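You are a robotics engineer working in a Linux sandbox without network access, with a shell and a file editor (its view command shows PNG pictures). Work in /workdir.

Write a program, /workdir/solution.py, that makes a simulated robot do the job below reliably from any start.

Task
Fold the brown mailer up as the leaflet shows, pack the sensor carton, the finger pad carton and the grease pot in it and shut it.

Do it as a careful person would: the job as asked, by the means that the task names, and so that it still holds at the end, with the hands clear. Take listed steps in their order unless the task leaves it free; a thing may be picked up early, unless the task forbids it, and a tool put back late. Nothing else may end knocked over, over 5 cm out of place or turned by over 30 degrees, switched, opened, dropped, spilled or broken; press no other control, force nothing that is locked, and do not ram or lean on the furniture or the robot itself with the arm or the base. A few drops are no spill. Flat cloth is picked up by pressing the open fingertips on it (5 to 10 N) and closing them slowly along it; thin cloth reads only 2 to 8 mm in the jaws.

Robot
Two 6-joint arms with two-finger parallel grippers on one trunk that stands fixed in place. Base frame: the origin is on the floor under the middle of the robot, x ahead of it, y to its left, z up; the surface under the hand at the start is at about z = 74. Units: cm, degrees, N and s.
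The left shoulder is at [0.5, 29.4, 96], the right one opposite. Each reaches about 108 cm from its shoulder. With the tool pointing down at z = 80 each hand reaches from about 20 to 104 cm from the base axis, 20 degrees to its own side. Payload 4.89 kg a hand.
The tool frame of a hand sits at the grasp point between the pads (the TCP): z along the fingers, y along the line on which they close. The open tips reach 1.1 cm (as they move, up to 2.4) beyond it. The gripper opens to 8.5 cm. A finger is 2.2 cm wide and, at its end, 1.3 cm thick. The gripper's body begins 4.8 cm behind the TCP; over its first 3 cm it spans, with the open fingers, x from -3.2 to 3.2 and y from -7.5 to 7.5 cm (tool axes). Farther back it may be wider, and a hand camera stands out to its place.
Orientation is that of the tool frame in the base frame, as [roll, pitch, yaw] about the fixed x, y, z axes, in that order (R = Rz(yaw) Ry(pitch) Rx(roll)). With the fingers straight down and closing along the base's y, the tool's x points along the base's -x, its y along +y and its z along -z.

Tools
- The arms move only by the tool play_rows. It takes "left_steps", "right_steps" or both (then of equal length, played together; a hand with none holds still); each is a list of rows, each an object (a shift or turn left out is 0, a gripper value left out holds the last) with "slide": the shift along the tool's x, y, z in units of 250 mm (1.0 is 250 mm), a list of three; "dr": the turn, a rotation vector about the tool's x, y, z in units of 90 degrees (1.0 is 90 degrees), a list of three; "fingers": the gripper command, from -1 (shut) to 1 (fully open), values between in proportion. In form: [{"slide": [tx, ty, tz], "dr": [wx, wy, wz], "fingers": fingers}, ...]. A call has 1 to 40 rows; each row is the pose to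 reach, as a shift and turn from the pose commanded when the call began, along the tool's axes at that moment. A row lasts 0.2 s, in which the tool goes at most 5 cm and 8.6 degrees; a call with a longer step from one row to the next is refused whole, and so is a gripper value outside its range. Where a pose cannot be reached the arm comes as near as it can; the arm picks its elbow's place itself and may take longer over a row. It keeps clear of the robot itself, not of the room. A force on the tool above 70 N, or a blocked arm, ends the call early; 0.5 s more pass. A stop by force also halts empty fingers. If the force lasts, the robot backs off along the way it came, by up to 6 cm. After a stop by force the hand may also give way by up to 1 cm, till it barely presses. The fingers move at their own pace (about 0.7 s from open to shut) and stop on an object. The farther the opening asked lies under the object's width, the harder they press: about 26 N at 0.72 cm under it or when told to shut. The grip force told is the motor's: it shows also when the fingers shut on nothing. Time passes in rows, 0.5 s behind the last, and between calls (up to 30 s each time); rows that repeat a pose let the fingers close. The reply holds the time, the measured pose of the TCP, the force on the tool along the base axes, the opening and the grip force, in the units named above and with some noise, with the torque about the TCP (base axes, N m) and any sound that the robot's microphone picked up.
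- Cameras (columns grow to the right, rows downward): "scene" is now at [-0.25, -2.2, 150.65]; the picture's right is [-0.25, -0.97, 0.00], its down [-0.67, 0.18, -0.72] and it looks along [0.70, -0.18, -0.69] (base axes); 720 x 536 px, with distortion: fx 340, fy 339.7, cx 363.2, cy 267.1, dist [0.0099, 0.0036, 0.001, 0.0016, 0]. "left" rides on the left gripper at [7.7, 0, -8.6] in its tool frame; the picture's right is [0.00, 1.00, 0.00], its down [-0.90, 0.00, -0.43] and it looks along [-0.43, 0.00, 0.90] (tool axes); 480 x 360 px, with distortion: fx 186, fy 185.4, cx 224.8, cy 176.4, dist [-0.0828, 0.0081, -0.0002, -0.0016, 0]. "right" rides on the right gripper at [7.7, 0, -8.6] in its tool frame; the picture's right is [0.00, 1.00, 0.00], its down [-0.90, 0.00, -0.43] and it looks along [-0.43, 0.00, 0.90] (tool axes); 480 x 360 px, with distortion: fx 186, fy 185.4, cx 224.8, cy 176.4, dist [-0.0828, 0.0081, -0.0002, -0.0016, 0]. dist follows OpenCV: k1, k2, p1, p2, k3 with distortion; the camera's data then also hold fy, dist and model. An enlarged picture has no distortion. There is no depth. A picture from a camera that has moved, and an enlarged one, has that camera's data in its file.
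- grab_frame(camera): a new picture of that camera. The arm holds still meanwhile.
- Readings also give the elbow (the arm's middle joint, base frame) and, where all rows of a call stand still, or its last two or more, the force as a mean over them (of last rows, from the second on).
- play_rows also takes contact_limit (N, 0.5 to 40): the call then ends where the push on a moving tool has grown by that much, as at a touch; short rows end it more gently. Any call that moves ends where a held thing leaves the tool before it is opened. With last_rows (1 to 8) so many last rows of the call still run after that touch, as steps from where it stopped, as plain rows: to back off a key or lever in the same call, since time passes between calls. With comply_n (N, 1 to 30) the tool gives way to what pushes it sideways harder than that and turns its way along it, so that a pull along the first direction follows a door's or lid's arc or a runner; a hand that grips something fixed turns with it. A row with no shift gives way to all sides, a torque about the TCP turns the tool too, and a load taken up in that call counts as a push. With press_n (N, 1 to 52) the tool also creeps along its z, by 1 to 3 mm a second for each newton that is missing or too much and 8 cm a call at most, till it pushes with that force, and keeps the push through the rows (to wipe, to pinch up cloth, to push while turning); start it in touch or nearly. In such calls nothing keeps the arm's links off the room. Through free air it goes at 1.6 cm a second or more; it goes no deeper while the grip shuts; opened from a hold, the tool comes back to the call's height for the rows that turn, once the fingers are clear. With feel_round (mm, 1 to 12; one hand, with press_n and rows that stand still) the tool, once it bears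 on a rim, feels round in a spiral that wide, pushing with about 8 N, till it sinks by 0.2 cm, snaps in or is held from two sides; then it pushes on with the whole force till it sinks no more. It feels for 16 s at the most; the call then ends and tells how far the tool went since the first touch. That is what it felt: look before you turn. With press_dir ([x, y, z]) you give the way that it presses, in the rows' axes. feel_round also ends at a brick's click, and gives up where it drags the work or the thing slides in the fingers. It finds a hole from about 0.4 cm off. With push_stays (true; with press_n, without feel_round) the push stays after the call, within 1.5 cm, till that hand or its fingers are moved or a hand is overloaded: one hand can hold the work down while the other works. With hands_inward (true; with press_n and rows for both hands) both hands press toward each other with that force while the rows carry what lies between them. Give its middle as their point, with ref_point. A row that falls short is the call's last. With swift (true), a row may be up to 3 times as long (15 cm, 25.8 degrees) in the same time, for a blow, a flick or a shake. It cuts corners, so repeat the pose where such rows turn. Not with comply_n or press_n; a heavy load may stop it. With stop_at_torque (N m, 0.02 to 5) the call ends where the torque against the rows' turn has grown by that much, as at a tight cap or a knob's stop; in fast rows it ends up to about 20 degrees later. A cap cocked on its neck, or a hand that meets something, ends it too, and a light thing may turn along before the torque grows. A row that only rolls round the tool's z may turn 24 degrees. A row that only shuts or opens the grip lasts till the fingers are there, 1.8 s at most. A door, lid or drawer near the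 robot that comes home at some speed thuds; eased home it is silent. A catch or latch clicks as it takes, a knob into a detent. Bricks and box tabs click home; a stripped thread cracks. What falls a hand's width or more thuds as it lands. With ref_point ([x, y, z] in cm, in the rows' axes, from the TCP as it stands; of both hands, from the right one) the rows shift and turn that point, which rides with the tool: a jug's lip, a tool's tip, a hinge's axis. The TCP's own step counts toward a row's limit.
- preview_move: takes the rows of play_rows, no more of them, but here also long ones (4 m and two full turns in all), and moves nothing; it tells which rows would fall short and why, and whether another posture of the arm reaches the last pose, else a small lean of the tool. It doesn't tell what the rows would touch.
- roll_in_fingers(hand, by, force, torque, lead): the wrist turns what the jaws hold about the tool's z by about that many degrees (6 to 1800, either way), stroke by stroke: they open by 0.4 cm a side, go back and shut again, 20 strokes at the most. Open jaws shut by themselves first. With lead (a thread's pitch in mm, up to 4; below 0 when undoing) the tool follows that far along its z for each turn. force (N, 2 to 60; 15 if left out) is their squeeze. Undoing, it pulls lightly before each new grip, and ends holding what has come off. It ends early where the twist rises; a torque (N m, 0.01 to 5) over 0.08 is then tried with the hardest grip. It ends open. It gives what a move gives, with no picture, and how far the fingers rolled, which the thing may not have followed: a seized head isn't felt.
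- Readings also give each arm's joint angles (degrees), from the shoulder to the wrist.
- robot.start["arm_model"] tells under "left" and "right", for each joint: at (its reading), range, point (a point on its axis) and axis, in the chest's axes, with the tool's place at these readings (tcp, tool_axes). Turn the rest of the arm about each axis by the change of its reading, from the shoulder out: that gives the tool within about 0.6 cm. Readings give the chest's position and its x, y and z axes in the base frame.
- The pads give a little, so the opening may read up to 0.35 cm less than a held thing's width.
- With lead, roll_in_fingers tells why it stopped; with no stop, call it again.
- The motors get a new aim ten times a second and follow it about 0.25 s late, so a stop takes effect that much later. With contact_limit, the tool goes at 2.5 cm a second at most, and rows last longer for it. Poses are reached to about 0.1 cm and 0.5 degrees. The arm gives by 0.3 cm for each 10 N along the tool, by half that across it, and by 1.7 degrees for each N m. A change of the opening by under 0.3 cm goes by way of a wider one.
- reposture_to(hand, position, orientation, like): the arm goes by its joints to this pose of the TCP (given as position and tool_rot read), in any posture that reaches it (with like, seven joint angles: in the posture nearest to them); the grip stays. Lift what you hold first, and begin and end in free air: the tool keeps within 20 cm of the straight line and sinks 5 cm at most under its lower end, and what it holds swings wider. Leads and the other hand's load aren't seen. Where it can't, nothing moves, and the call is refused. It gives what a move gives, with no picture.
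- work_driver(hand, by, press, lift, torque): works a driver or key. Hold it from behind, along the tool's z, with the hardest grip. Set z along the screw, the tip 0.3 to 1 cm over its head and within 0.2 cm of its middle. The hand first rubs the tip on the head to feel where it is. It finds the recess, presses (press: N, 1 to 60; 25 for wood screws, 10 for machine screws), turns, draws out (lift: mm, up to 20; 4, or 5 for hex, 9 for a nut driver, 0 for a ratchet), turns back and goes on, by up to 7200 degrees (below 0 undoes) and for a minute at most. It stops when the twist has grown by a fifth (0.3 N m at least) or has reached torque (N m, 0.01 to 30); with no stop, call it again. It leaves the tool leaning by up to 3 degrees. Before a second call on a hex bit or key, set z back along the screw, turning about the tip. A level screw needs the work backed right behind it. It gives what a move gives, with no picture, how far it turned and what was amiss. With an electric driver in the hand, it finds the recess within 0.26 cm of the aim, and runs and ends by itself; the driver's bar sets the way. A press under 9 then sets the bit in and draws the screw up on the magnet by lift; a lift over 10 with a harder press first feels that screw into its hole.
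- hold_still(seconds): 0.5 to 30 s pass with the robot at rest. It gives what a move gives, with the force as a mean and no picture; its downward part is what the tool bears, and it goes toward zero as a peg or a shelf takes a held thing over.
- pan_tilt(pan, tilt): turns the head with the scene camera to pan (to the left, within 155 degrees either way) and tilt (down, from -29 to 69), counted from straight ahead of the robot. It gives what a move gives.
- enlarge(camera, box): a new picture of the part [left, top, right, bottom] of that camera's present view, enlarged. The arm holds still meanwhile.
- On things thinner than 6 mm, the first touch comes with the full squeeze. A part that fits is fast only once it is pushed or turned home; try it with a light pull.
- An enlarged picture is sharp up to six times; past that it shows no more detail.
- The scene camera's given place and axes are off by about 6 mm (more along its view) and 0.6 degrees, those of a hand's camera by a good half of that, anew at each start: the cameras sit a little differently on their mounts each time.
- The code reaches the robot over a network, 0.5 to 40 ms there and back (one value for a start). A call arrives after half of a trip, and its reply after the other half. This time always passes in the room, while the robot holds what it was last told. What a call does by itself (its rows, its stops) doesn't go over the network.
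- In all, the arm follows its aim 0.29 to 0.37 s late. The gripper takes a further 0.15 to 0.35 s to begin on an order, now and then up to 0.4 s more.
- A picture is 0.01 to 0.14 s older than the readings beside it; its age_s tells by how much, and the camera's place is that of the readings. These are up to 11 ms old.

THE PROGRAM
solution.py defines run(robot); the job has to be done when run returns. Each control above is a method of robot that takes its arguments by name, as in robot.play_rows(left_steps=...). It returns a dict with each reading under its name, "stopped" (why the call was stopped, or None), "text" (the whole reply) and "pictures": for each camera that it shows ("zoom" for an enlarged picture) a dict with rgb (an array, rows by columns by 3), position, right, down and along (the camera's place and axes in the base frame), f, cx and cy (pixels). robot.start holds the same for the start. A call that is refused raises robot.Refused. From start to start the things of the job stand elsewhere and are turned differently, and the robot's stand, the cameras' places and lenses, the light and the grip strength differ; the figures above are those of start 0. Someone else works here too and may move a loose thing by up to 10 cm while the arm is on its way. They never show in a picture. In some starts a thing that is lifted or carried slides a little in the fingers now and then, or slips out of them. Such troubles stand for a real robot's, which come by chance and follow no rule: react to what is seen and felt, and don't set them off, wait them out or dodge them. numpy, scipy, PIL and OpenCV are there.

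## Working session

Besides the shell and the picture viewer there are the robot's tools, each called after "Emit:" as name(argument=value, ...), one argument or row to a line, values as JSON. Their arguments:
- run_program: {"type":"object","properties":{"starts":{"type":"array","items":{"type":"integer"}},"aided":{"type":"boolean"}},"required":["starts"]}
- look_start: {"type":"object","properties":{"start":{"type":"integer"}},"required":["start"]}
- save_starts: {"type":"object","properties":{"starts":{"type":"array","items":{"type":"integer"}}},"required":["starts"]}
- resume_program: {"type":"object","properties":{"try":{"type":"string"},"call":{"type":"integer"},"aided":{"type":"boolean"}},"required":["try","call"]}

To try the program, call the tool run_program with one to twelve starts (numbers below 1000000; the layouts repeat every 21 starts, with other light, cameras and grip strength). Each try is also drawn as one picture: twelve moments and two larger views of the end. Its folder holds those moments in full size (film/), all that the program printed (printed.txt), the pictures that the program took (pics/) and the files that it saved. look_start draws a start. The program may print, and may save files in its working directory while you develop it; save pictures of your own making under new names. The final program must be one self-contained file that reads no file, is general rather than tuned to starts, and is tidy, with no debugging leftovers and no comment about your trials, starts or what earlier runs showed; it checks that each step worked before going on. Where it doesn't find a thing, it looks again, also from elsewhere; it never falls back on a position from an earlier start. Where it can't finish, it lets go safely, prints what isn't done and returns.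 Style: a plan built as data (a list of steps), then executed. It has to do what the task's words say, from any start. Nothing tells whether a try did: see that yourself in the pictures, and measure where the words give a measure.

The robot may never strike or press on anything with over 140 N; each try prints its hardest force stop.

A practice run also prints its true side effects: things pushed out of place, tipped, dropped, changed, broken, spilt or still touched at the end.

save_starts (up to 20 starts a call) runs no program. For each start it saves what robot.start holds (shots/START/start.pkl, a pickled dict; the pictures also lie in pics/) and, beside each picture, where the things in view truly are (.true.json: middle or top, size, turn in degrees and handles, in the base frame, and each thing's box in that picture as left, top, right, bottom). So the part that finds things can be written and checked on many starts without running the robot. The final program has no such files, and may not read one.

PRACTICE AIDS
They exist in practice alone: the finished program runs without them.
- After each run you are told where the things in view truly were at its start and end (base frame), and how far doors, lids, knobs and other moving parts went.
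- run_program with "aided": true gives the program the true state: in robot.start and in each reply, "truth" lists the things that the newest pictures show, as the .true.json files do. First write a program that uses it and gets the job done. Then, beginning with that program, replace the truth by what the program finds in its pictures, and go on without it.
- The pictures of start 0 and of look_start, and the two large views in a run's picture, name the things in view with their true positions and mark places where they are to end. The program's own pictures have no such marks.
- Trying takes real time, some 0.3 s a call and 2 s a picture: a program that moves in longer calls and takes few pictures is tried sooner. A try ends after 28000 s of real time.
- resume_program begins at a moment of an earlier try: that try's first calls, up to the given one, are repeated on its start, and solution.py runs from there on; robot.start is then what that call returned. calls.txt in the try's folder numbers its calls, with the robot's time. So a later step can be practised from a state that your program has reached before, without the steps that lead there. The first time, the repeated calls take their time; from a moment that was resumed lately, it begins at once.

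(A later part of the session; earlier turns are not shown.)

View /workdir/dev/end_070.png

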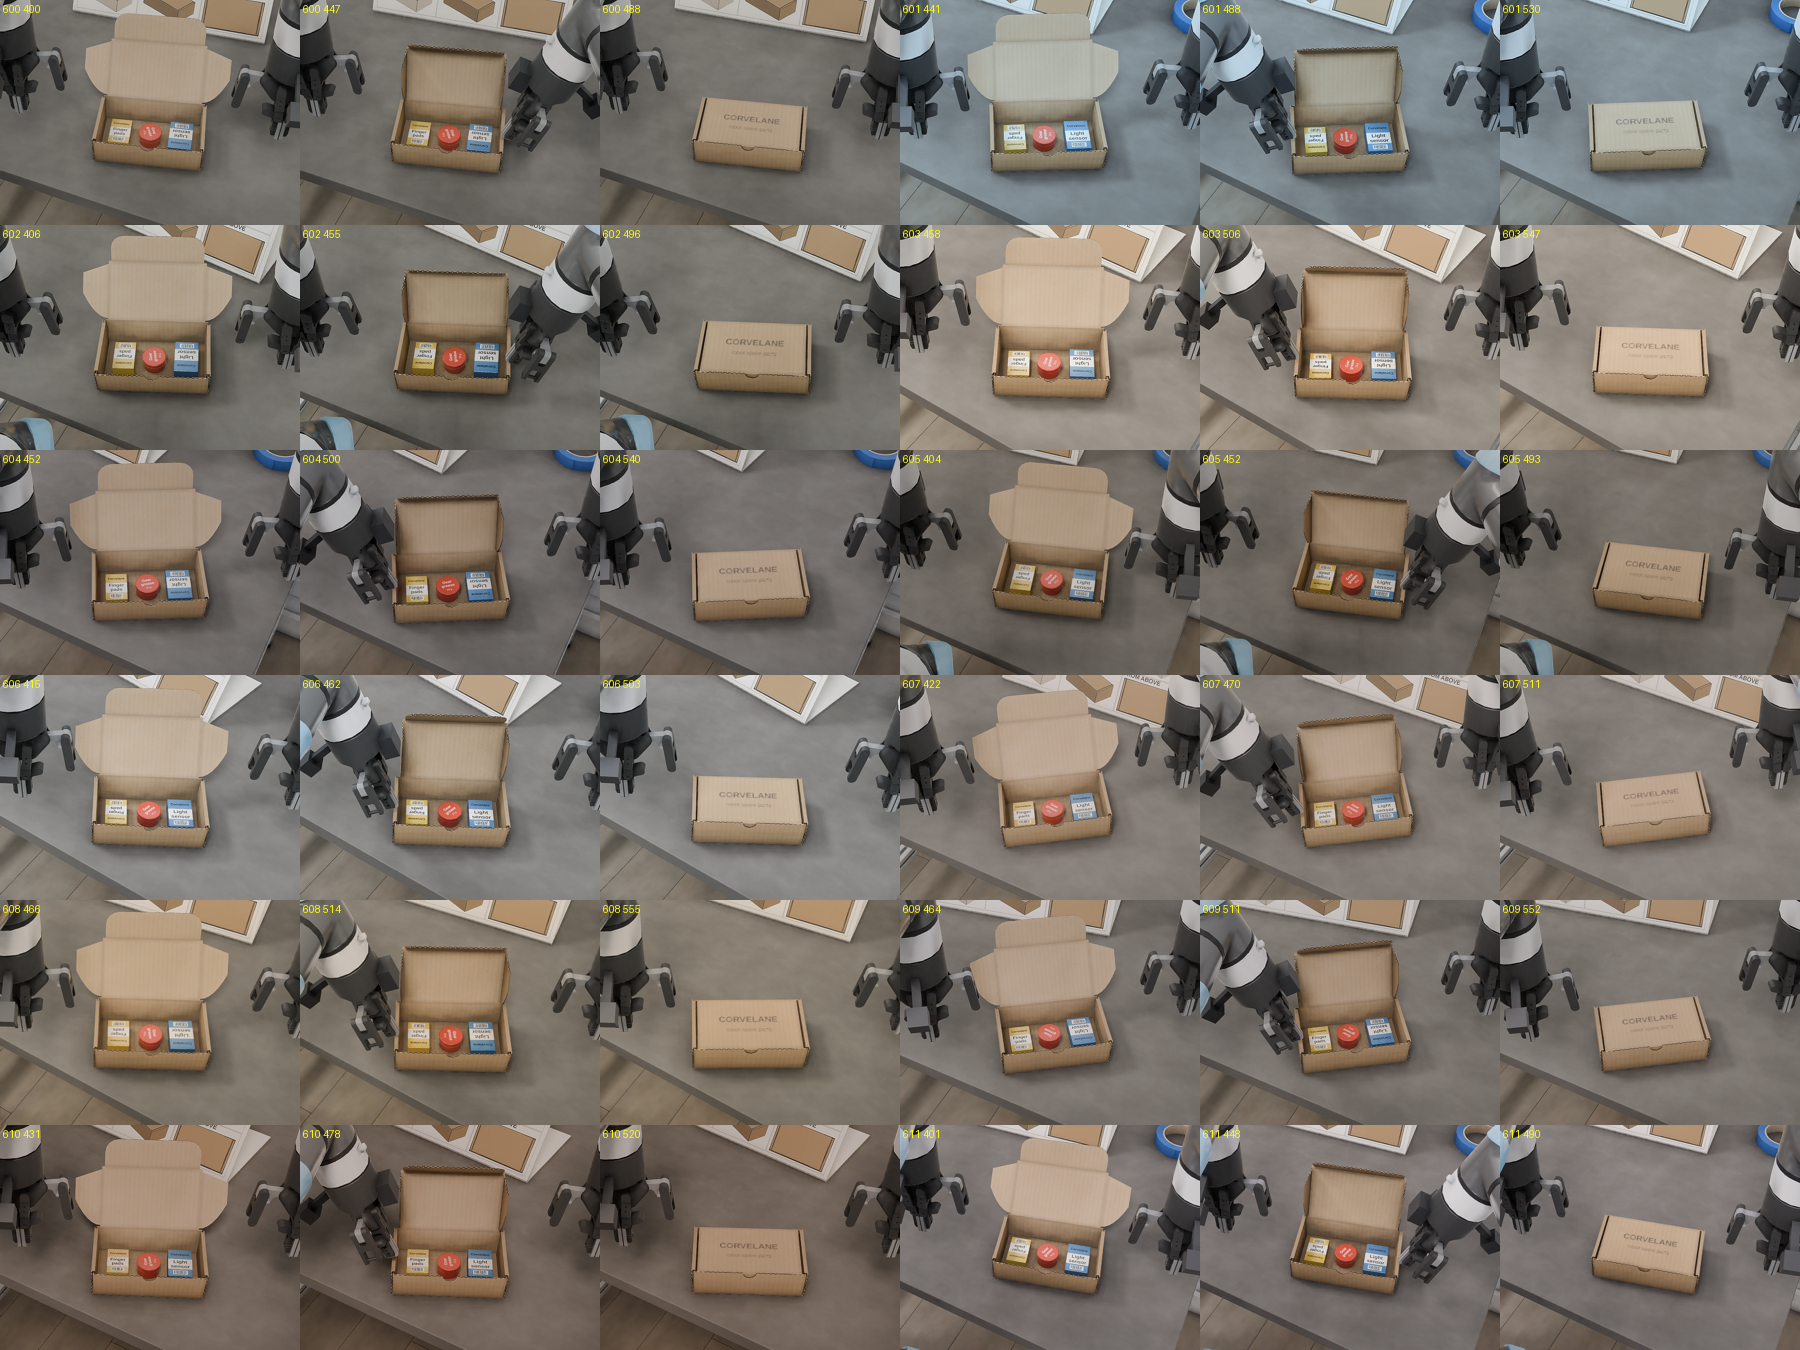

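Emit:
run_program(
  starts=[612,613,614,615,616,617,618,619,620,621,622,623],
  aided=false,
)

```text
start 612: the program ran to its end; ended at 1170 s after 464 calls; force stops 0; side effects: none; picture: runs/071_start612/film.png
truly, at the start (base frame, cm): brown mailer middle [81.5, -19.0, 74.1], turned 43.0 degrees; sensor carton middle [86.6, 11.0, 75.1], turned 0.0 degrees; brown mailer inside top [81.2, -18.7, 74.2], turned 43.0 degrees; finger pad carton middle [91.8, 2.5, 75.0], turned -129.0 degrees; grease pot middle [47.0, -21.2, 75.2], turned 103.0 degrees; brown mailer left inner wall middle [68.9, -30.8, 74.1], turned to -0.0 degrees (shut 90.0, open 0.0); brown mailer left wall top middle [70.9, -28.9, 74.1], turned to -0.0 degrees (shut 90.0, open 0.0); brown mailer left front ear middle [78.6, -32.0, 74.1], turned to -0.0 degrees (shut 90.0, open 0.0); brown mailer left outer wall middle [72.9, -27.0, 74.1], turned to -0.0 degrees (shut 90.0, open 0.0); masking tape middle [78.0, -66.2, 75.2], turned -135.0 degrees; brown mailer tuck flap middle [66.0, -2.5, 74.1], turned to -0.0 degrees (shut 90.0, open 0.0); brown mailer left back ear middle [68.2, -21.0, 74.1], turned to 0.0 degrees (shut 90.0, open 0.0); brown mailer right lid wing middle [78.3, -0.7, 74.1], turned to 0.0 degrees (shut 90.0, open 0.0); brown mailer lid middle [71.0, -7.8, 74.1], turned to -0.0 degrees (shut 90.0, open 0.0); mailer leaflet middle [99.8, -36.1, 87.3], turned -136.0 degrees; brown mailer front wall middle [86.7, -24.5, 74.1], turned to 0.0 degrees (shut 90.0, open 0.0)
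truly, at the end (base frame, cm): brown mailer middle [58.4, -21.5, 74.1], turned -103.0 degrees; brown mailer right wall top middle [56.4, -30.2, 79.3], turned to 88.1 degrees (shut 90.0, open 0.0); brown mailer right outer wall middle [56.4, -30.4, 76.7], turned to 89.5 degrees (shut 90.0, open 0.0); brown mailer right lid wing middle [56.5, -29.6, 77.2], turned to 89.1 degrees (shut 90.0, open 0.0); brown mailer right inner wall middle [56.5, -29.9, 76.8], turned to 91.1 degrees (shut 90.0, open 0.0); shallow arm cover middle [70.0, 62.9, 76.3], turned -135.0 degrees; brown mailer lid middle [58.3, -21.5, 79.1], turned to 90.7 degrees (shut 90.0, open 0.0); brown mailer front wall middle [53.3, -20.4, 76.7], turned to 89.0 degrees (shut 90.0, open 0.0); brown mailer tuck flap middle [53.5, -20.5, 76.6], turned to 88.8 degrees (shut 90.0, open 0.0); brown mailer back wall middle [63.3, -22.6, 76.7], turned to 91.5 degrees (shut 90.0, open 0.0)
truly, parts that move: brown mailer left inner wall turns from 90 (shut) to 0 (open) degrees: -0 at the start, -36.4 to 94.8 on the way, 91 at the end; brown mailer left wall top turns from 90 (shut) to 0 (open) degrees: -0 at the start, -0 to 104.1 on the way, 88.2 at the end; brown mailer left front ear turns from 90 (shut) to 0 (open) degrees: -0 at the start, -59.5 to 162.2 on the way, 89.4 at the end; brown mailer left outer wall turns from 90 (shut) to 0 (open) degrees: -0 at the start, -0.2 to 90.3 on the way, 89.5 at the end; brown mailer tuck flap turns from 90 (shut) to 0 (open) degrees: -0 at the start, -1.6 to 139.3 on the way, 88.8 at the end; brown mailer left back ear turns from 90 (shut) to 0 (open) degrees: 0 at the start, -55 to 155.5 on the way, 89.5 at the end; brown mailer right lid wing turns from 90 (shut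) to 0 (open) degrees: 0 at the start, 0 to 151 on the way, 89.1 at the end; brown mailer lid turns from 90 (shut) to 0 (open) degrees: -0 at the start, -66.4 to 90.9 on the way, 90.7 at the end
The mailer is folded, packed and shut.

start 613: the program ran to its end; ended at 1133 s after 457 calls; force stops 0; side effects: none; picture: runs/071_start613/film.png
truly, at the start (base frame, cm): brown mailer middle [80.6, -10.5, 74.1], turned 150.0 degrees; sensor carton middle [88.0, 6.4, 75.1], turned 83.0 degrees; brown mailer inside top [80.4, -10.8, 74.2], turned 150.0 degrees; finger pad carton middle [105.9, 10.9, 75.0], turned -135.0 degrees; grease pot middle [69.5, -39.4, 75.2], turned 157.0 degrees; brown mailer tuck flap middle [69.5, -30.1, 74.1], turned to -0.0 degrees (shut 90.0, open 0.0); brown mailer lid middle [73.1, -23.8, 74.1], turned to -0.0 degrees (shut 90.0, open 0.0); brown mailer right inner wall middle [65.6, -2.0, 74.1], turned to -0.0 degrees (shut 90.0, open 0.0); brown mailer right front ear middle [74.7, 1.5, 74.1], turned to -0.0 degrees (shut 90.0, open 0.0); brown mailer left lid wing middle [81.8, -28.9, 74.1], turned to 0.0 degrees (shut 90.0, open 0.0); brown mailer right wall top middle [68.0, -3.3, 74.1], turned to -0.0 degrees (shut 90.0, open 0.0); brown mailer right lid wing middle [64.1, -18.9, 74.1], turned to 0.0 degrees (shut 90.0, open 0.0); brown mailer right outer wall middle [70.4, -4.7, 74.1], turned to -0.0 degrees (shut 90.0, open 0.0); masking tape middle [85.1, -59.2, 75.2], turned -135.0 degrees; brown mailer back wall middle [76.8, -17.2, 74.1], turned to -0.0 degrees (shut 90.0, open 0.0); brown mailer left back ear middle [86.5, -22.5, 74.1], turned to 0.0 degrees (shut 90.0, open 0.0)
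truly, at the end (base frame, cm): brown mailer middle [63.4, -18.7, 74.1], turned -102.0 degrees; brown mailer right wall top middle [61.6, -27.4, 79.3], turned to 88.9 degrees (shut 90.0, open 0.0); brown mailer right outer wall middle [61.6, -27.6, 76.7], turned to 89.5 degrees (shut 90.0, open 0.0); brown mailer right lid wing middle [61.6, -26.8, 77.2], turned to 88.8 degrees (shut 90.0, open 0.0); brown mailer right inner wall middle [61.7, -27.1, 76.8], turned to 90.3 degrees (shut 90.0, open 0.0); brown mailer lid middle [63.4, -18.7, 79.1], turned to 90.6 degrees (shut 90.0, open 0.0); brown mailer front wall middle [58.4, -17.7, 76.7], turned to 89.0 degrees (shut 90.0, open 0.0); brown mailer tuck flap middle [58.6, -17.7, 76.6], turned to 88.9 degrees (shut 90.0, open 0.0)
truly, parts that move: brown mailer tuck flap turns from 90 (shut) to 0 (open) degrees: -0 at the start, -2.5 to 138.4 on the way, 88.9 at the end; brown mailer lid turns from 90 (shut) to 0 (open) degrees: -0 at the start, -73.9 to 90.9 on the way, 90.6 at the end; brown mailer right inner wall turns from 90 (shut) to 0 (open) degrees: -0 at the start, -33.8 to 105.4 on the way, 90.3 at the end; brown mailer right front ear turns from 90 (shut) to 0 (open) degrees: -0 at the start, -57 to 156.4 on the way, 89.4 at the end; brown mailer left lid wing turns from 90 (shut) to 0 (open) degrees: 0 at the start, 0 to 153.1 on the way, 90.7 at the end; brown mailer right wall top turns from 90 (shut) to 0 (open) degrees: -0 at the start, -0 to 103.6 on the way, 88.9 at the end; brown mailer right lid wing turns from 90 (shut) to 0 (open) degrees: 0 at the start, 0 to 144.5 on the way, 88.8 at the end; brown mailer right outer wall turns from 90 (shut) to 0 (open) degrees: -0 at the start, -0.3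 to 89.7 on the way, 89.5 at the end
The mailer is folded, packed and shut.

start 614: the program ran to its end; ended at 1105 s after 459 calls; force stops 0; side effects: none; picture: runs/071_start614/film.png
truly, at the start (base frame, cm): brown mailer middle [71.0, -1.5, 74.1], turned -127.0 degrees; sensor carton middle [86.0, 23.7, 75.1], turned -8.0 degrees; brown mailer inside top [71.3, -1.7, 74.2], turned -127.0 degrees; finger pad carton middle [95.9, 13.8, 75.0], turned 74.0 degrees; grease pot middle [49.4, -12.4, 75.2], turned -27.0 degrees; brown mailer right inner wall middle [60.7, -15.4, 74.1], turned to -0.0 degrees (shut 90.0, open 0.0); brown mailer right wall top middle [62.3, -13.1, 74.1], turned to -0.0 degrees (shut 90.0, open 0.0); brown mailer right outer wall middle [64.0, -10.9, 74.1], turned to -0.0 degrees (shut 90.0, open 0.0); brown mailer right back ear middle [70.4, -14.8, 74.1], turned to 0.0 degrees (shut 90.0, open 0.0); brown mailer left front ear middle [71.5, 11.9, 74.1], turned to -0.0 degrees (shut 90.0, open 0.0); brown mailer left inner wall middle [81.2, 12.4, 74.1], turned to -0.0 degrees (shut 90.0, open 0.0); brown mailer right front ear middle [58.3, -5.9, 74.1], turned to -0.0 degrees (shut 90.0, open 0.0); brown mailer left wall top middle [79.6, 10.2, 74.1], turned to -0.0 degrees (shut 90.0, open 0.0); brown mailer right lid wing middle [77.3, -18.8, 74.1], turned to 0.0 degrees (shut 90.0, open 0.0); brown mailer left outer wall middle [77.9, 7.9, 74.1], turned to -0.0 degrees (shut 90.0, open 0.0); brown mailer back wall middle [77.1, -6.1, 74.1], turned to -0.0 degrees (shut 90.0, open 0.0)
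truly, at the end (base frame, cm): brown mailer middle [61.3, -10.1, 74.1], turned -101.0 degrees; shallow arm cover middle [66.5, 66.5, 76.3], turned -135.0 degrees; brown mailer right wall top middle [59.5, -18.8, 79.3], turned to 88.0 degrees (shut 90.0, open 0.0); masking tape middle [74.5, -62.7, 75.2], turned -135.0 degrees; brown mailer right outer wall middle [59.5, -19.1, 76.7], turned to 89.5 degrees (shut 90.0, open 0.0); brown mailer right lid wing middle [59.5, -18.2, 77.2], turned to 88.8 degrees (shut 90.0, open 0.0); brown mailer right inner wall middle [59.6, -18.6, 76.8], turned to 91.2 degrees (shut 90.0, open 0.0)
truly, parts that move: brown mailer right inner wall turns from 90 (shut) to 0 (open) degrees: -0 at the start, -22.6 to 100.6 on the way, 91.2 at the end; brown mailer right wall top turns from 90 (shut) to 0 (open) degrees: -0 at the start, -0 to 95.4 on the way, 88 at the end; brown mailer right outer wall turns from 90 (shut) to 0 (open) degrees: -0 at the start, -0.2 to 89.7 on the way, 89.5 at the end; brown mailer right back ear turns from 90 (shut) to 0 (open) degrees: 0 at the start, -36 to 158 on the way, 89.5 at the end; brown mailer left front ear turns from 90 (shut) to 0 (open) degrees: -0 at the start, -56.1 to 162.1 on the way, 89.5 at the end; brown mailer left inner wall turns from 90 (shut) to 0 (open) degrees: -0 at the start, -51.9 to 93.5 on the way, 89.6 at the end; brown mailer right front ear turns from 90 (shut) to 0 (open) degrees: -0 at the start, -56.1 to 153.7 on the way, 89.4 at the end; brown mailer left wall top turns from 90 (shut) to 0 (open) degrees: -0 at the start, -0 to 106.8 on the way, 89.6 at the end
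The mailer is folded, packed and shut.

start 615: the program ran to its end; ended at 1173 s after 482 calls; force stops 0; side effects: none; picture: runs/071_start615/film.png
truly, at the start (base frame, cm): brown mailer middle [72.5, -5.3, 74.1], turned 172.0 degrees; sensor carton middle [95.1, 15.4, 75.1], turned 89.0 degrees; brown mailer inside top [72.4, -5.7, 74.2], turned 172.0 degrees; finger pad carton middle [99.5, -0.2, 75.0], turned 82.0 degrees; grease pot middle [52.8, -28.8, 75.2], turned 169.0 degrees; brown mailer right lid wing middle [60.3, -19.2, 74.1], turned to 0.0 degrees (shut 90.0, open 0.0); brown mailer right front ear middle [62.6, 3.7, 74.1], turned to -0.0 degrees (shut 90.0, open 0.0); brown mailer tuck flap middle [69.4, -27.7, 74.1], turned to -0.0 degrees (shut 90.0, open 0.0); brown mailer lid middle [70.4, -20.5, 74.1], turned to -0.0 degrees (shut 90.0, open 0.0); brown mailer right back ear middle [60.5, -11.3, 74.1], turned to 0.0 degrees (shut 90.0, open 0.0); brown mailer front wall middle [73.5, 2.3, 74.1], turned to 0.0 degrees (shut 90.0, open 0.0); brown mailer back wall middle [71.4, -13.0, 74.1], turned to -0.0 degrees (shut 90.0, open 0.0); brown mailer right inner wall middle [55.4, -2.9, 74.1], turned to -0.0 degrees (shut 90.0, open 0.0); brown mailer right wall top middle [58.1, -3.3, 74.1], turned to -0.0 degrees (shut 90.0, open 0.0); brown mailer right outer wall middle [60.9, -3.7, 74.1], turned to -0.0 degrees (shut 90.0, open 0.0); brown mailer left lid wing middle [80.4, -22.0, 74.1], turned to 0.0 degrees (shut 90.0, open 0.0)
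truly, at the end (base frame, cm): brown mailer middle [61.7, -15.1, 74.1], turned -103.0 degrees; brown mailer right wall top middle [59.7, -23.8, 79.3], turned to 88.9 degrees (shut 90.0, open 0.0); shallow arm cover middle [70.0, 62.9, 76.3], turned -135.0 degrees; brown mailer right outer wall middle [59.6, -24.0, 76.7], turned to 89.5 degrees (shut 90.0, open 0.0); brown mailer right lid wing middle [59.7, -23.2, 77.2], turned to 88.8 degrees (shut 90.0, open 0.0); brown mailer right inner wall middle [59.8, -23.5, 76.8], turned to 90.3 degrees (shut 90.0, open 0.0)
truly, parts that move: brown mailer right lid wing turns from 90 (shut) to 0 (open) degrees: 0 at the start, 0 to 148.2 on the way, 88.8 at the end; brown mailer right front ear turns from 90 (shut) to 0 (open) degrees: -0 at the start, -54.2 to 155.3 on the way, 89.4 at the end; brown mailer tuck flap turns from 90 (shut) to 0 (open) degrees: -0 at the start, -2.5 to 138.7 on the way, 88.9 at the end; brown mailer lid turns from 90 (shut) to 0 (open) degrees: -0 at the start, -72.8 to 90.9 on the way, 90.6 at the end; brown mailer right back ear turns from 90 (shut) to 0 (open) degrees: 0 at the start, -41.1 to 154.1 on the way, 89.5 at the end; brown mailer front wall turns from 90 (shut) to 0 (open) degrees: 0 at the start, 0 to 156.1 on the way, 88.6 at the end; brown mailer back wall turns from 90 (shut) to 0 (open) degrees: -0 at the start, -0 to 161.6 on the way, 91.5 at the end; brown mailer right inner wall turns from 90 (shut) to 0 (open) degrees: -0 at the start, -44 to 106.2 on the way, 90.3 at the end
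The mailer is folded, packed and shut.

start 616: the program ran to its end; ended at 1132 s after 467 calls; force stops 0; side effects: none; picture: runs/071_start616/film.png
truly, at the start (base frame, cm): brown mailer middle [67.8, -19.6, 74.1], turned 39.0 degrees; sensor carton middle [88.9, 19.5, 75.1], turned 142.0 degrees; brown mailer inside top [67.6, -19.3, 74.2], turned 39.0 degrees; finger pad carton middle [101.7, 0.3, 75.0], turned -11.0 degrees; grease pot middle [49.0, -34.5, 75.2], turned -168.0 degrees; brown mailer left front ear middle [64.1, -32.4, 74.1], turned to -0.0 degrees (shut 90.0, open 0.0); brown mailer left wall top middle [56.6, -28.8, 74.1], turned to -0.0 degrees (shut 90.0, open 0.0); brown mailer left outer wall middle [58.8, -27.0, 74.1], turned to -0.0 degrees (shut 90.0, open 0.0); brown mailer left inner wall middle [54.5, -30.6, 74.1], turned to -0.0 degrees (shut 90.0, open 0.0); brown mailer front wall middle [72.7, -25.5, 74.1], turned to 0.0 degrees (shut 90.0, open 0.0); brown mailer left back ear middle [54.5, -20.8, 74.1], turned to 0.0 degrees (shut 90.0, open 0.0); brown mailer back wall middle [63.0, -13.6, 74.1], turned to -0.0 degrees (shut 90.0, open 0.0); brown mailer tuck flap middle [53.6, -2.1, 74.1], turned to -0.0 degrees (shut 90.0, open 0.0); brown mailer left lid wing middle [50.2, -14.1, 74.1], turned to 0.0 degrees (shut 90.0, open 0.0); brown mailer right front ear middle [81.2, -18.4, 74.1], turned to -0.0 degrees (shut 90.0, open 0.0); brown mailer right lid wing middle [65.9, -1.2, 74.1], turned to 0.0 degrees (shut 90.0, open 0.0)
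truly, at the end (base frame, cm): brown mailer middle [61.5, -18.8, 74.1], turned -104.0 degrees; brown mailer right wall top middle [59.3, -27.3, 79.3], turned to 89.3 degrees (shut 90.0, open 0.0); brown mailer right outer wall middle [59.3, -27.6, 76.7], turned to 89.5 degrees (shut 90.0, open 0.0); brown mailer right lid wing middle [59.4, -26.7, 77.2], turned to 90.0 degrees (shut 90.0, open 0.0); brown mailer right inner wall middle [59.4, -27.1, 76.8], turned to 89.9 degrees (shut 90.0, open 0.0); shallow arm cover middle [70.0, 62.9, 76.3], turned -135.0 degrees; brown mailer lid middle [61.5, -18.7, 79.1], turned to 90.7 degrees (shut 90.0, open 0.0); brown mailer front wall middle [56.6, -17.5, 76.7], turned to 89.0 degrees (shut 90.0, open 0.0); brown mailer tuck flap middle [56.7, -17.5, 76.6], turned to 88.9 degrees (shut 90.0, open 0.0); brown mailer back wall middle [66.4, -20.0, 76.7], turned to 91.5 degrees (shut 90.0, open 0.0)
truly, parts that move: brown mailer left front ear turns from 90 (shut) to 0 (open) degrees: -0 at the start, -67.5 to 154.9 on the way, 89.4 at the end; brown mailer left wall top turns from 90 (shut) to 0 (open) degrees: -0 at the start, -0 to 100.5 on the way, 89.6 at the end; brown mailer left outer wall turns from 90 (shut) to 0 (open) degrees: -0 at the start, -0.3 to 89.8 on the way, 89.5 at the end; brown mailer left inner wall turns from 90 (shut) to 0 (open) degrees: -0 at the start, -33.2 to 98.7 on the way, 89.6 at the end; brown mailer front wall turns from 90 (shut) to 0 (open) degrees: 0 at the start, 0 to 159.8 on the way, 89 at the end; brown mailer left back ear turns from 90 (shut) to 0 (open) degrees: 0 at the start, -75.6 to 156.7 on the way, 89.5 at the end; brown mailer back wall turns from 90 (shut) to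 0 (open) degrees: -0 at the start, -0 to 162.4 on the way, 91.5 at the end; brown mailer tuck flap turns from 90 (shut) to 0 (open) degrees: -0 at the start, -0.7 to 139.7 on the way, 88.9 at the end
The mailer is folded, packed and shut.

start 617: the program ran to its end; ended at 1151 s after 477 calls; force stops 0; side effects: none; picture: runs/071_start617/film.png
truly, at the start (base frame, cm): brown mailer middle [72.0, -1.6, 74.1], turned -114.0 degrees; sensor carton middle [91.4, -0.9, 75.3], turned 163.0 degrees; brown mailer inside top [72.4, -1.7, 74.2], turned -114.0 degrees; finger pad carton middle [97.3, 21.5, 75.0], turned -96.0 degrees; grease pot middle [44.4, -16.5, 75.2], turned -28.0 degrees; brown mailer right inner wall middle [64.9, -17.3, 74.1], turned to -0.0 degrees (shut 90.0, open 0.0); brown mailer right wall top middle [66.0, -14.8, 74.1], turned to -0.0 degrees (shut 90.0, open 0.0); brown mailer right back ear middle [74.3, -14.7, 74.1], turned to 0.0 degrees (shut 90.0, open 0.0); brown mailer right outer wall middle [67.2, -12.2, 74.1], turned to -0.0 degrees (shut 90.0, open 0.0); brown mailer right lid wing middle [81.9, -17.2, 74.1], turned to 0.0 degrees (shut 90.0, open 0.0); mailer leaflet middle [99.3, -30.9, 87.3], turned -139.0 degrees; brown mailer right front ear middle [60.6, -8.5, 74.1], turned to -0.0 degrees (shut 90.0, open 0.0); brown mailer left inner wall middle [79.2, 14.2, 74.1], turned to -0.0 degrees (shut 90.0, open 0.0); brown mailer left front ear middle [69.7, 11.6, 74.1], turned to -0.0 degrees (shut 90.0, open 0.0); brown mailer left wall top middle [78.0, 11.7, 74.1], turned to -0.0 degrees (shut 90.0, open 0.0); brown mailer back wall middle [79.0, -4.7, 74.1], turned to -0.0 degrees (shut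 90.0, open 0.0)
truly, at the end (base frame, cm): brown mailer middle [61.1, -10.4, 74.1], turned -102.0 degrees; shallow arm cover middle [66.5, 66.5, 76.3], turned -135.0 degrees; brown mailer right wall top middle [59.2, -19.1, 79.3], turned to 89.3 degrees (shut 90.0, open 0.0); masking tape middle [74.5, -62.7, 75.2], turned -135.0 degrees; brown mailer right outer wall middle [59.2, -19.3, 76.7], turned to 89.5 degrees (shut 90.0, open 0.0); brown mailer right lid wing middle [59.2, -18.5, 77.2], turned to 88.8 degrees (shut 90.0, open 0.0); brown mailer right inner wall middle [59.3, -18.8, 76.8], turned to 89.9 degrees (shut 90.0, open 0.0)
truly, parts that move: brown mailer right inner wall turns from 90 (shut) to 0 (open) degrees: -0 at the start, -45.8 to 106 on the way, 89.9 at the end; brown mailer right wall top turns from 90 (shut) to 0 (open) degrees: -0 at the start, -0 to 111.2 on the way, 89.3 at the end; brown mailer right back ear turns from 90 (shut) to 0 (open) degrees: 0 at the start, -40.5 to 153.7 on the way, 89.5 at the end; brown mailer right outer wall turns from 90 (shut) to 0 (open) degrees: -0 at the start, -0.3 to 90 on the way, 89.5 at the end; brown mailer right lid wing turns from 90 (shut) to 0 (open) degrees: 0 at the start, 0 to 149.4 on the way, 88.8 at the end; brown mailer right front ear turns from 90 (shut) to 0 (open) degrees: -0 at the start, -57 to 164 on the way, 89.5 at the end; brown mailer left inner wall turns from 90 (shut) to 0 (open) degrees: -0 at the start, -34.3 to 103.1 on the way, 90 at the end; brown mailer left front ear turns from 90 (shut) to 0 (open) degrees: -0 at the start, -57 to 156.8 on the way, 89.4 at the end
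The mailer is folded, packed and shut.

start 618: the program ran to its end; ended at 1230 s after 517 calls; force stops 0; side effects: none; picture: runs/071_start618/film.png
truly, at the start (base frame, cm): brown mailer middle [73.3, -17.4, 74.1], turned 21.0 degrees; sensor carton middle [86.5, 16.4, 75.1], turned 131.0 degrees; brown mailer inside top [73.2, -17.0, 74.2], turned 21.0 degrees; finger pad carton middle [94.0, 11.0, 75.0], turned -41.0 degrees; grease pot middle [58.9, -35.7, 75.2], turned 52.0 degrees; brown mailer tuck flap middle [65.1, 3.6, 74.1], turned to -0.0 degrees (shut 90.0, open 0.0); brown mailer left front ear middle [65.8, -28.4, 74.1], turned to -0.0 degrees (shut 90.0, open 0.0); brown mailer left lid wing middle [58.2, -6.7, 74.1], turned to 0.0 degrees (shut 90.0, open 0.0); brown mailer lid middle [67.7, -3.1, 74.1], turned to -0.0 degrees (shut 90.0, open 0.0); brown mailer left inner wall middle [57.2, -23.7, 74.1], turned to -0.0 degrees (shut 90.0, open 0.0); brown mailer left wall top middle [59.8, -22.7, 74.1], turned to -0.0 degrees (shut 90.0, open 0.0); brown mailer left outer wall middle [62.4, -21.6, 74.1], turned to -0.0 degrees (shut 90.0, open 0.0); brown mailer front wall middle [76.1, -24.5, 74.1], turned to 0.0 degrees (shut 90.0, open 0.0); brown mailer right lid wing middle [77.2, 0.7, 74.1], turned to 0.0 degrees (shut 90.0, open 0.0); brown mailer left back ear middle [60.3, -14.4, 74.1], turned to 0.0 degrees (shut 90.0, open 0.0); brown mailer back wall middle [70.5, -10.2, 74.1], turned to -0.0 degrees (shut 90.0, open 0.0)
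truly, at the end (base frame, cm): brown mailer middle [60.8, -17.5, 74.1], turned -102.0 degrees; brown mailer right wall top middle [58.9, -26.2, 79.3], turned to 94.6 degrees (shut 90.0, open 0.0); brown mailer right front ear middle [55.9, -25.5, 76.7], turned to 89.5 degrees (shut 90.0, open 0.0); brown mailer right outer wall middle [58.8, -26.4, 76.7], turned to 89.5 degrees (shut 90.0, open 0.0); brown mailer right lid wing middle [58.9, -25.6, 77.2], turned to 88.8 degrees (shut 90.0, open 0.0); brown mailer right inner wall middle [59.0, -25.9, 76.7], turned to 84.6 degrees (shut 90.0, open 0.0); shallow arm cover middle [70.0, 62.9, 76.3], turned -135.0 degrees; brown mailer lid middle [60.8, -17.5, 79.1], turned to 90.7 degrees (shut 90.0, open 0.0); brown mailer front wall middle [55.7, -16.4, 76.7], turned to 86.5 degrees (shut 90.0, open 0.0); brown mailer tuck flap middle [56.0, -16.5, 76.6], turned to 88.8 degrees (shut 90.0, open 0.0)
truly, parts that move: brown mailer tuck flap turns from 90 (shut) to 0 (open) degrees: -0 at the start, -3.7 to 138.1 on the way, 88.8 at the end; brown mailer left front ear turns from 90 (shut) to 0 (open) degrees: -0 at the start, -54.7 to 161 on the way, 89.4 at the end; brown mailer left lid wing turns from 90 (shut) to 0 (open) degrees: 0 at the start, 0 to 143.8 on the way, 88.8 at the end; brown mailer lid turns from 90 (shut) to 0 (open) degrees: -0 at the start, -72.1 to 90.9 on the way, 90.7 at the end; brown mailer left inner wall turns from 90 (shut) to 0 (open) degrees: -0 at the start, -108.4 to 90.9 on the way, 83.5 at the end; brown mailer left wall top turns from 90 (shut) to 0 (open) degrees: -0 at the start, -0 to 163.1 on the way, 95.7 at the end; brown mailer left outer wall turns from 90 (shut) to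 0 (open) degrees: -0 at the start, -0.2 to 89.7 on the way, 89.5 at the end; brown mailer front wall turns from 90 (shut) to 0 (open) degrees: 0 at the start, 0 to 156.2 on the way, 86.5 at the end
The mailer is folded, packed and shut.

start 619: the program ran to its end; ended at 1082 s after 441 calls; force stops 0; side effects: none; picture: runs/071_start619/film.png
truly, at the start (base frame, cm): brown mailer middle [66.2, -15.5, 74.1], turned -122.0 degrees; sensor carton middle [94.8, -1.1, 75.1], turned -81.0 degrees; brown mailer inside top [66.5, -15.7, 74.2], turned -122.0 degrees; finger pad carton middle [87.6, 19.1, 75.0], turned 163.0 degrees; grease pot middle [69.8, -39.7, 75.2], turned -21.0 degrees; brown mailer left front ear middle [65.6, -2.2, 74.1], turned to -0.0 degrees (shut 90.0, open 0.0); brown mailer left inner wall middle [75.3, -0.9, 74.1], turned to -0.0 degrees (shut 90.0, open 0.0); brown mailer right inner wall middle [57.0, -30.2, 74.1], turned to -0.0 degrees (shut 90.0, open 0.0); brown mailer right wall top middle [58.5, -27.8, 74.1], turned to -0.0 degrees (shut 90.0, open 0.0); brown mailer left wall top middle [73.9, -3.2, 74.1], turned to -0.0 degrees (shut 90.0, open 0.0); brown mailer right outer wall middle [60.0, -25.4, 74.1], turned to -0.0 degrees (shut 90.0, open 0.0); brown mailer left outer wall middle [72.4, -5.6, 74.1], turned to -0.0 degrees (shut 90.0, open 0.0); brown mailer right front ear middle [53.9, -20.9, 74.1], turned to -0.0 degrees (shut 90.0, open 0.0); brown mailer front wall middle [59.7, -11.5, 74.1], turned to 0.0 degrees (shut 90.0, open 0.0); brown mailer right back ear middle [66.7, -28.9, 74.1], turned to 0.0 degrees (shut 90.0, open 0.0); brown mailer right lid wing middle [73.9,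 -32.3, 74.1], turned to 0.0 degrees (shut 90.0, open 0.0)
truly, at the end (base frame, cm): brown mailer middle [57.4, -23.0, 74.1], turned -105.0 degrees; brown mailer right wall top middle [55.2, -31.6, 79.3], turned to 88.8 degrees (shut 90.0, open 0.0); brown mailer right outer wall middle [55.1, -31.8, 76.7], turned to 89.5 degrees (shut 90.0, open 0.0); brown mailer right lid wing middle [55.3, -31.0, 77.2], turned to 88.8 degrees (shut 90.0, open 0.0); brown mailer right inner wall middle [55.3, -31.3, 76.8], turned to 90.4 degrees (shut 90.0, open 0.0); shallow arm cover middle [66.5, 59.4, 76.3], turned -135.0 degrees; brown mailer lid middle [57.4, -23.0, 79.1], turned to 90.7 degrees (shut 90.0, open 0.0); brown mailer front wall middle [52.5, -21.7, 76.7], turned to 89.0 degrees (shut 90.0, open 0.0); brown mailer tuck flap middle [52.7, -21.8, 76.6], turned to 88.8 degrees (shut 90.0, open 0.0); brown mailer back wall middle [62.3, -24.3, 76.7], turned to 91.4 degrees (shut 90.0, open 0.0); masking tape middle [74.5, -69.8, 75.2], turned -135.0 degrees
truly, parts that move: brown mailer left front ear turns from 90 (shut) to 0 (open) degrees: -0 at the start, -49.7 to 151.6 on the way, 89.4 at the end; brown mailer left inner wall turns from 90 (shut) to 0 (open) degrees: -0 at the start, -42.7 to 106.1 on the way, 83.1 at the end; brown mailer right inner wall turns from 90 (shut) to 0 (open) degrees: -0 at the start, -34.9 to 95.6 on the way, 90.4 at the end; brown mailer right wall top turns from 90 (shut) to 0 (open) degrees: -0 at the start, -0 to 104.6 on the way, 88.8 at the end; brown mailer left wall top turns from 90 (shut) to 0 (open) degrees: -0 at the start, -0 to 104.2 on the way, 96.1 at the end; brown mailer right outer wall turns from 90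 (shut) to 0 (open) degrees: -0 at the start, -0.3 to 89.5 on the way, 89.5 at the end; brown mailer left outer wall turns from 90 (shut) to 0 (open) degrees: -0 at the start, -0.3 to 90.5 on the way, 89.5 at the end; brown mailer right front ear turns from 90 (shut) to 0 (open) degrees: -0 at the start, -49.7 to 151 on the way, 89.4 at the end
The mailer is folded, packed and shut.

start 620: the program ran to its end; ended at 1159 s after 454 calls; force stops 0; side effects: none; picture: runs/071_start620/film.png
truly, at the start (base frame, cm): brown mailer middle [60.6, 52.3, 74.1], turned 95.0 degrees; sensor carton middle [54.8, 79.3, 75.1], turned 178.0 degrees; brown mailer inside top [60.2, 52.2, 74.2], turned 95.0 degrees; finger pad carton middle [44.1, 76.5, 75.0], turned -173.0 degrees; grease pot middle [56.7, 16.7, 75.2], turned 169.0 degrees; brown mailer tuck flap middle [38.2, 50.5, 74.1], turned to -0.0 degrees (shut 90.0, open 0.0); brown mailer lid middle [45.4, 51.0, 74.1], turned to -0.0 degrees (shut 90.0, open 0.0); brown mailer left lid wing middle [46.1, 40.9, 74.1], turned to 0.0 degrees (shut 90.0, open 0.0); brown mailer right lid wing middle [44.4, 61.2, 74.1], turned to 0.0 degrees (shut 90.0, open 0.0); brown mailer back wall middle [53.0, 51.6, 74.1], turned to -0.0 degrees (shut 90.0, open 0.0); brown mailer left back ear middle [54.0, 40.6, 74.1], turned to 0.0 degrees (shut 90.0, open 0.0); brown mailer right back ear middle [52.3, 62.7, 74.1], turned to 0.0 degrees (shut 90.0, open 0.0); brown mailer left outer wall middle [61.6, 40.6, 74.1], turned to -0.0 degrees (shut 90.0, open 0.0); brown mailer right outer wall middle [59.7, 63.9, 74.1], turned to -0.0 degrees (shut 90.0, open 0.0); brown mailer left wall top middle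 [61.8, 37.8, 74.1], turned to -0.0 degrees (shut 90.0, open 0.0); brown mailer right wall top middle [59.5, 66.7, 74.1], turned to -0.0 degrees (shut 90.0, open 0.0)
truly, at the end (base frame, cm): brown mailer middle [45.7, 27.0, 74.1], turned -77.0 degrees; sensor carton middle [47.3, 21.9, 75.3], turned 104.0 degrees; brown mailer inside top [46.1, 27.1, 74.2], turned -77.0 degrees; grease pot middle [45.9, 27.3, 75.4], turned -167.0 degrees; brown mailer left wall top middle [43.6, 35.7, 79.3], turned to 88.8 degrees (shut 90.0, open 0.0); brown mailer left lid wing middle [43.7, 35.1, 77.2], turned to 88.8 degrees (shut 90.0, open 0.0); brown mailer left outer wall middle [43.6, 35.9, 76.7], turned to 89.5 degrees (shut 90.0, open 0.0); brown mailer left inner wall middle [43.7, 35.4, 76.8], turned to 90.4 degrees (shut 90.0, open 0.0); brown mailer left front ear middle [40.8, 35.0, 76.6], turned to 89.4 degrees (shut 90.0, open 0.0); brown mailer lid middle [45.7, 27.0, 79.1], turned to 90.8 degrees (shut 90.0, open 0.0); brown mailer back wall middle [50.6, 28.2, 76.7], turned to 91.5 degrees (shut 90.0, open 0.0); brown mailer tuck flap middle [40.9, 25.9, 76.6], turned to 88.7 degrees (shut 90.0, open 0.0); brown mailer front wall middle [40.7, 25.8, 76.7], turned to 89.0 degrees (shut 90.0, open 0.0); brown mailer right wall top middle [47.7, 18.4, 79.3], turned to 89.3 degrees (shut 90.0, open 0.0); brown mailer right lid wing middle [47.5, 19.0, 77.2], turned to 88.8 degrees (shut 90.0, open 0.0); brown mailer right inner wall middle [47.7, 18.7, 76.8], turned to 89.9 degrees (shut 90.0, open 0.0)
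truly, parts that move: brown mailer tuck flap turns from 90 (shut) to 0 (open) degrees: -0 at the start, -2.5 to 139.5 on the way, 88.7 at the end; brown mailer lid turns from 90 (shut) to 0 (open) degrees: -0 at the start, -72.7 to 90.9 on the way, 90.8 at the end; brown mailer left lid wing turns from 90 (shut) to 0 (open) degrees: 0 at the start, 0 to 146.9 on the way, 88.8 at the end; brown mailer right lid wing turns from 90 (shut) to 0 (open) degrees: 0 at the start, 0 to 146.5 on the way, 88.8 at the end; brown mailer back wall turns from 90 (shut) to 0 (open) degrees: -0 at the start, -0 to 161.6 on the way, 91.5 at the end; brown mailer left back ear turns from 90 (shut) to 0 (open) degrees: 0 at the start, -41.1 to 155.5 on the way, 89.5 at the end; brown mailer right back ear turns from 90 (shut) to 0 (open) degrees: 0 at the start, -73.4 to 154.6 on the way, 89.5 at the end; brown mailer left outer wall turns from 90 (shut) to 0 (open) degrees: -0 at the start, -0.3 to 90 on the way, 89.5 at the end
The mailer is folded, packed and shut.

start 621: the program ran to its end; ended at 1147 s after 461 calls; force stops 0; side effects: none; picture: runs/071_start621/film.png
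truly, at the start (base frame, cm): brown mailer middle [64.6, 37.9, 74.1], turned -114.0 degrees; sensor carton middle [54.9, 72.5, 75.1], turned 137.0 degrees; brown mailer inside top [65.0, 37.7, 74.2], turned -114.0 degrees; finger pad carton middle [81.7, 70.7, 75.0], turned -57.0 degrees; grease pot middle [69.2, 6.8, 75.2], turned -130.0 degrees; brown mailer right inner wall middle [57.5, 22.1, 74.1], turned to -0.0 degrees (shut 90.0, open 0.0); brown mailer right wall top middle [58.6, 24.7, 74.1], turned to -0.0 degrees (shut 90.0, open 0.0); brown mailer right outer wall middle [59.8, 27.2, 74.1], turned to -0.0 degrees (shut 90.0, open 0.0); brown mailer right front ear middle [53.2, 30.9, 74.1], turned to -0.0 degrees (shut 90.0, open 0.0); brown mailer right back ear middle [66.9, 24.7, 74.1], turned to 0.0 degrees (shut 90.0, open 0.0); brown mailer front wall middle [57.6, 41.1, 74.1], turned to 0.0 degrees (shut 90.0, open 0.0); brown mailer right lid wing middle [74.5, 22.3, 74.1], turned to 0.0 degrees (shut 90.0, open 0.0); brown mailer left front ear middle [62.3, 51.1, 74.1], turned to -0.0 degrees (shut 90.0, open 0.0); brown mailer back wall middle [71.6, 34.7, 74.1], turned to -0.0 degrees (shut 90.0, open 0.0)
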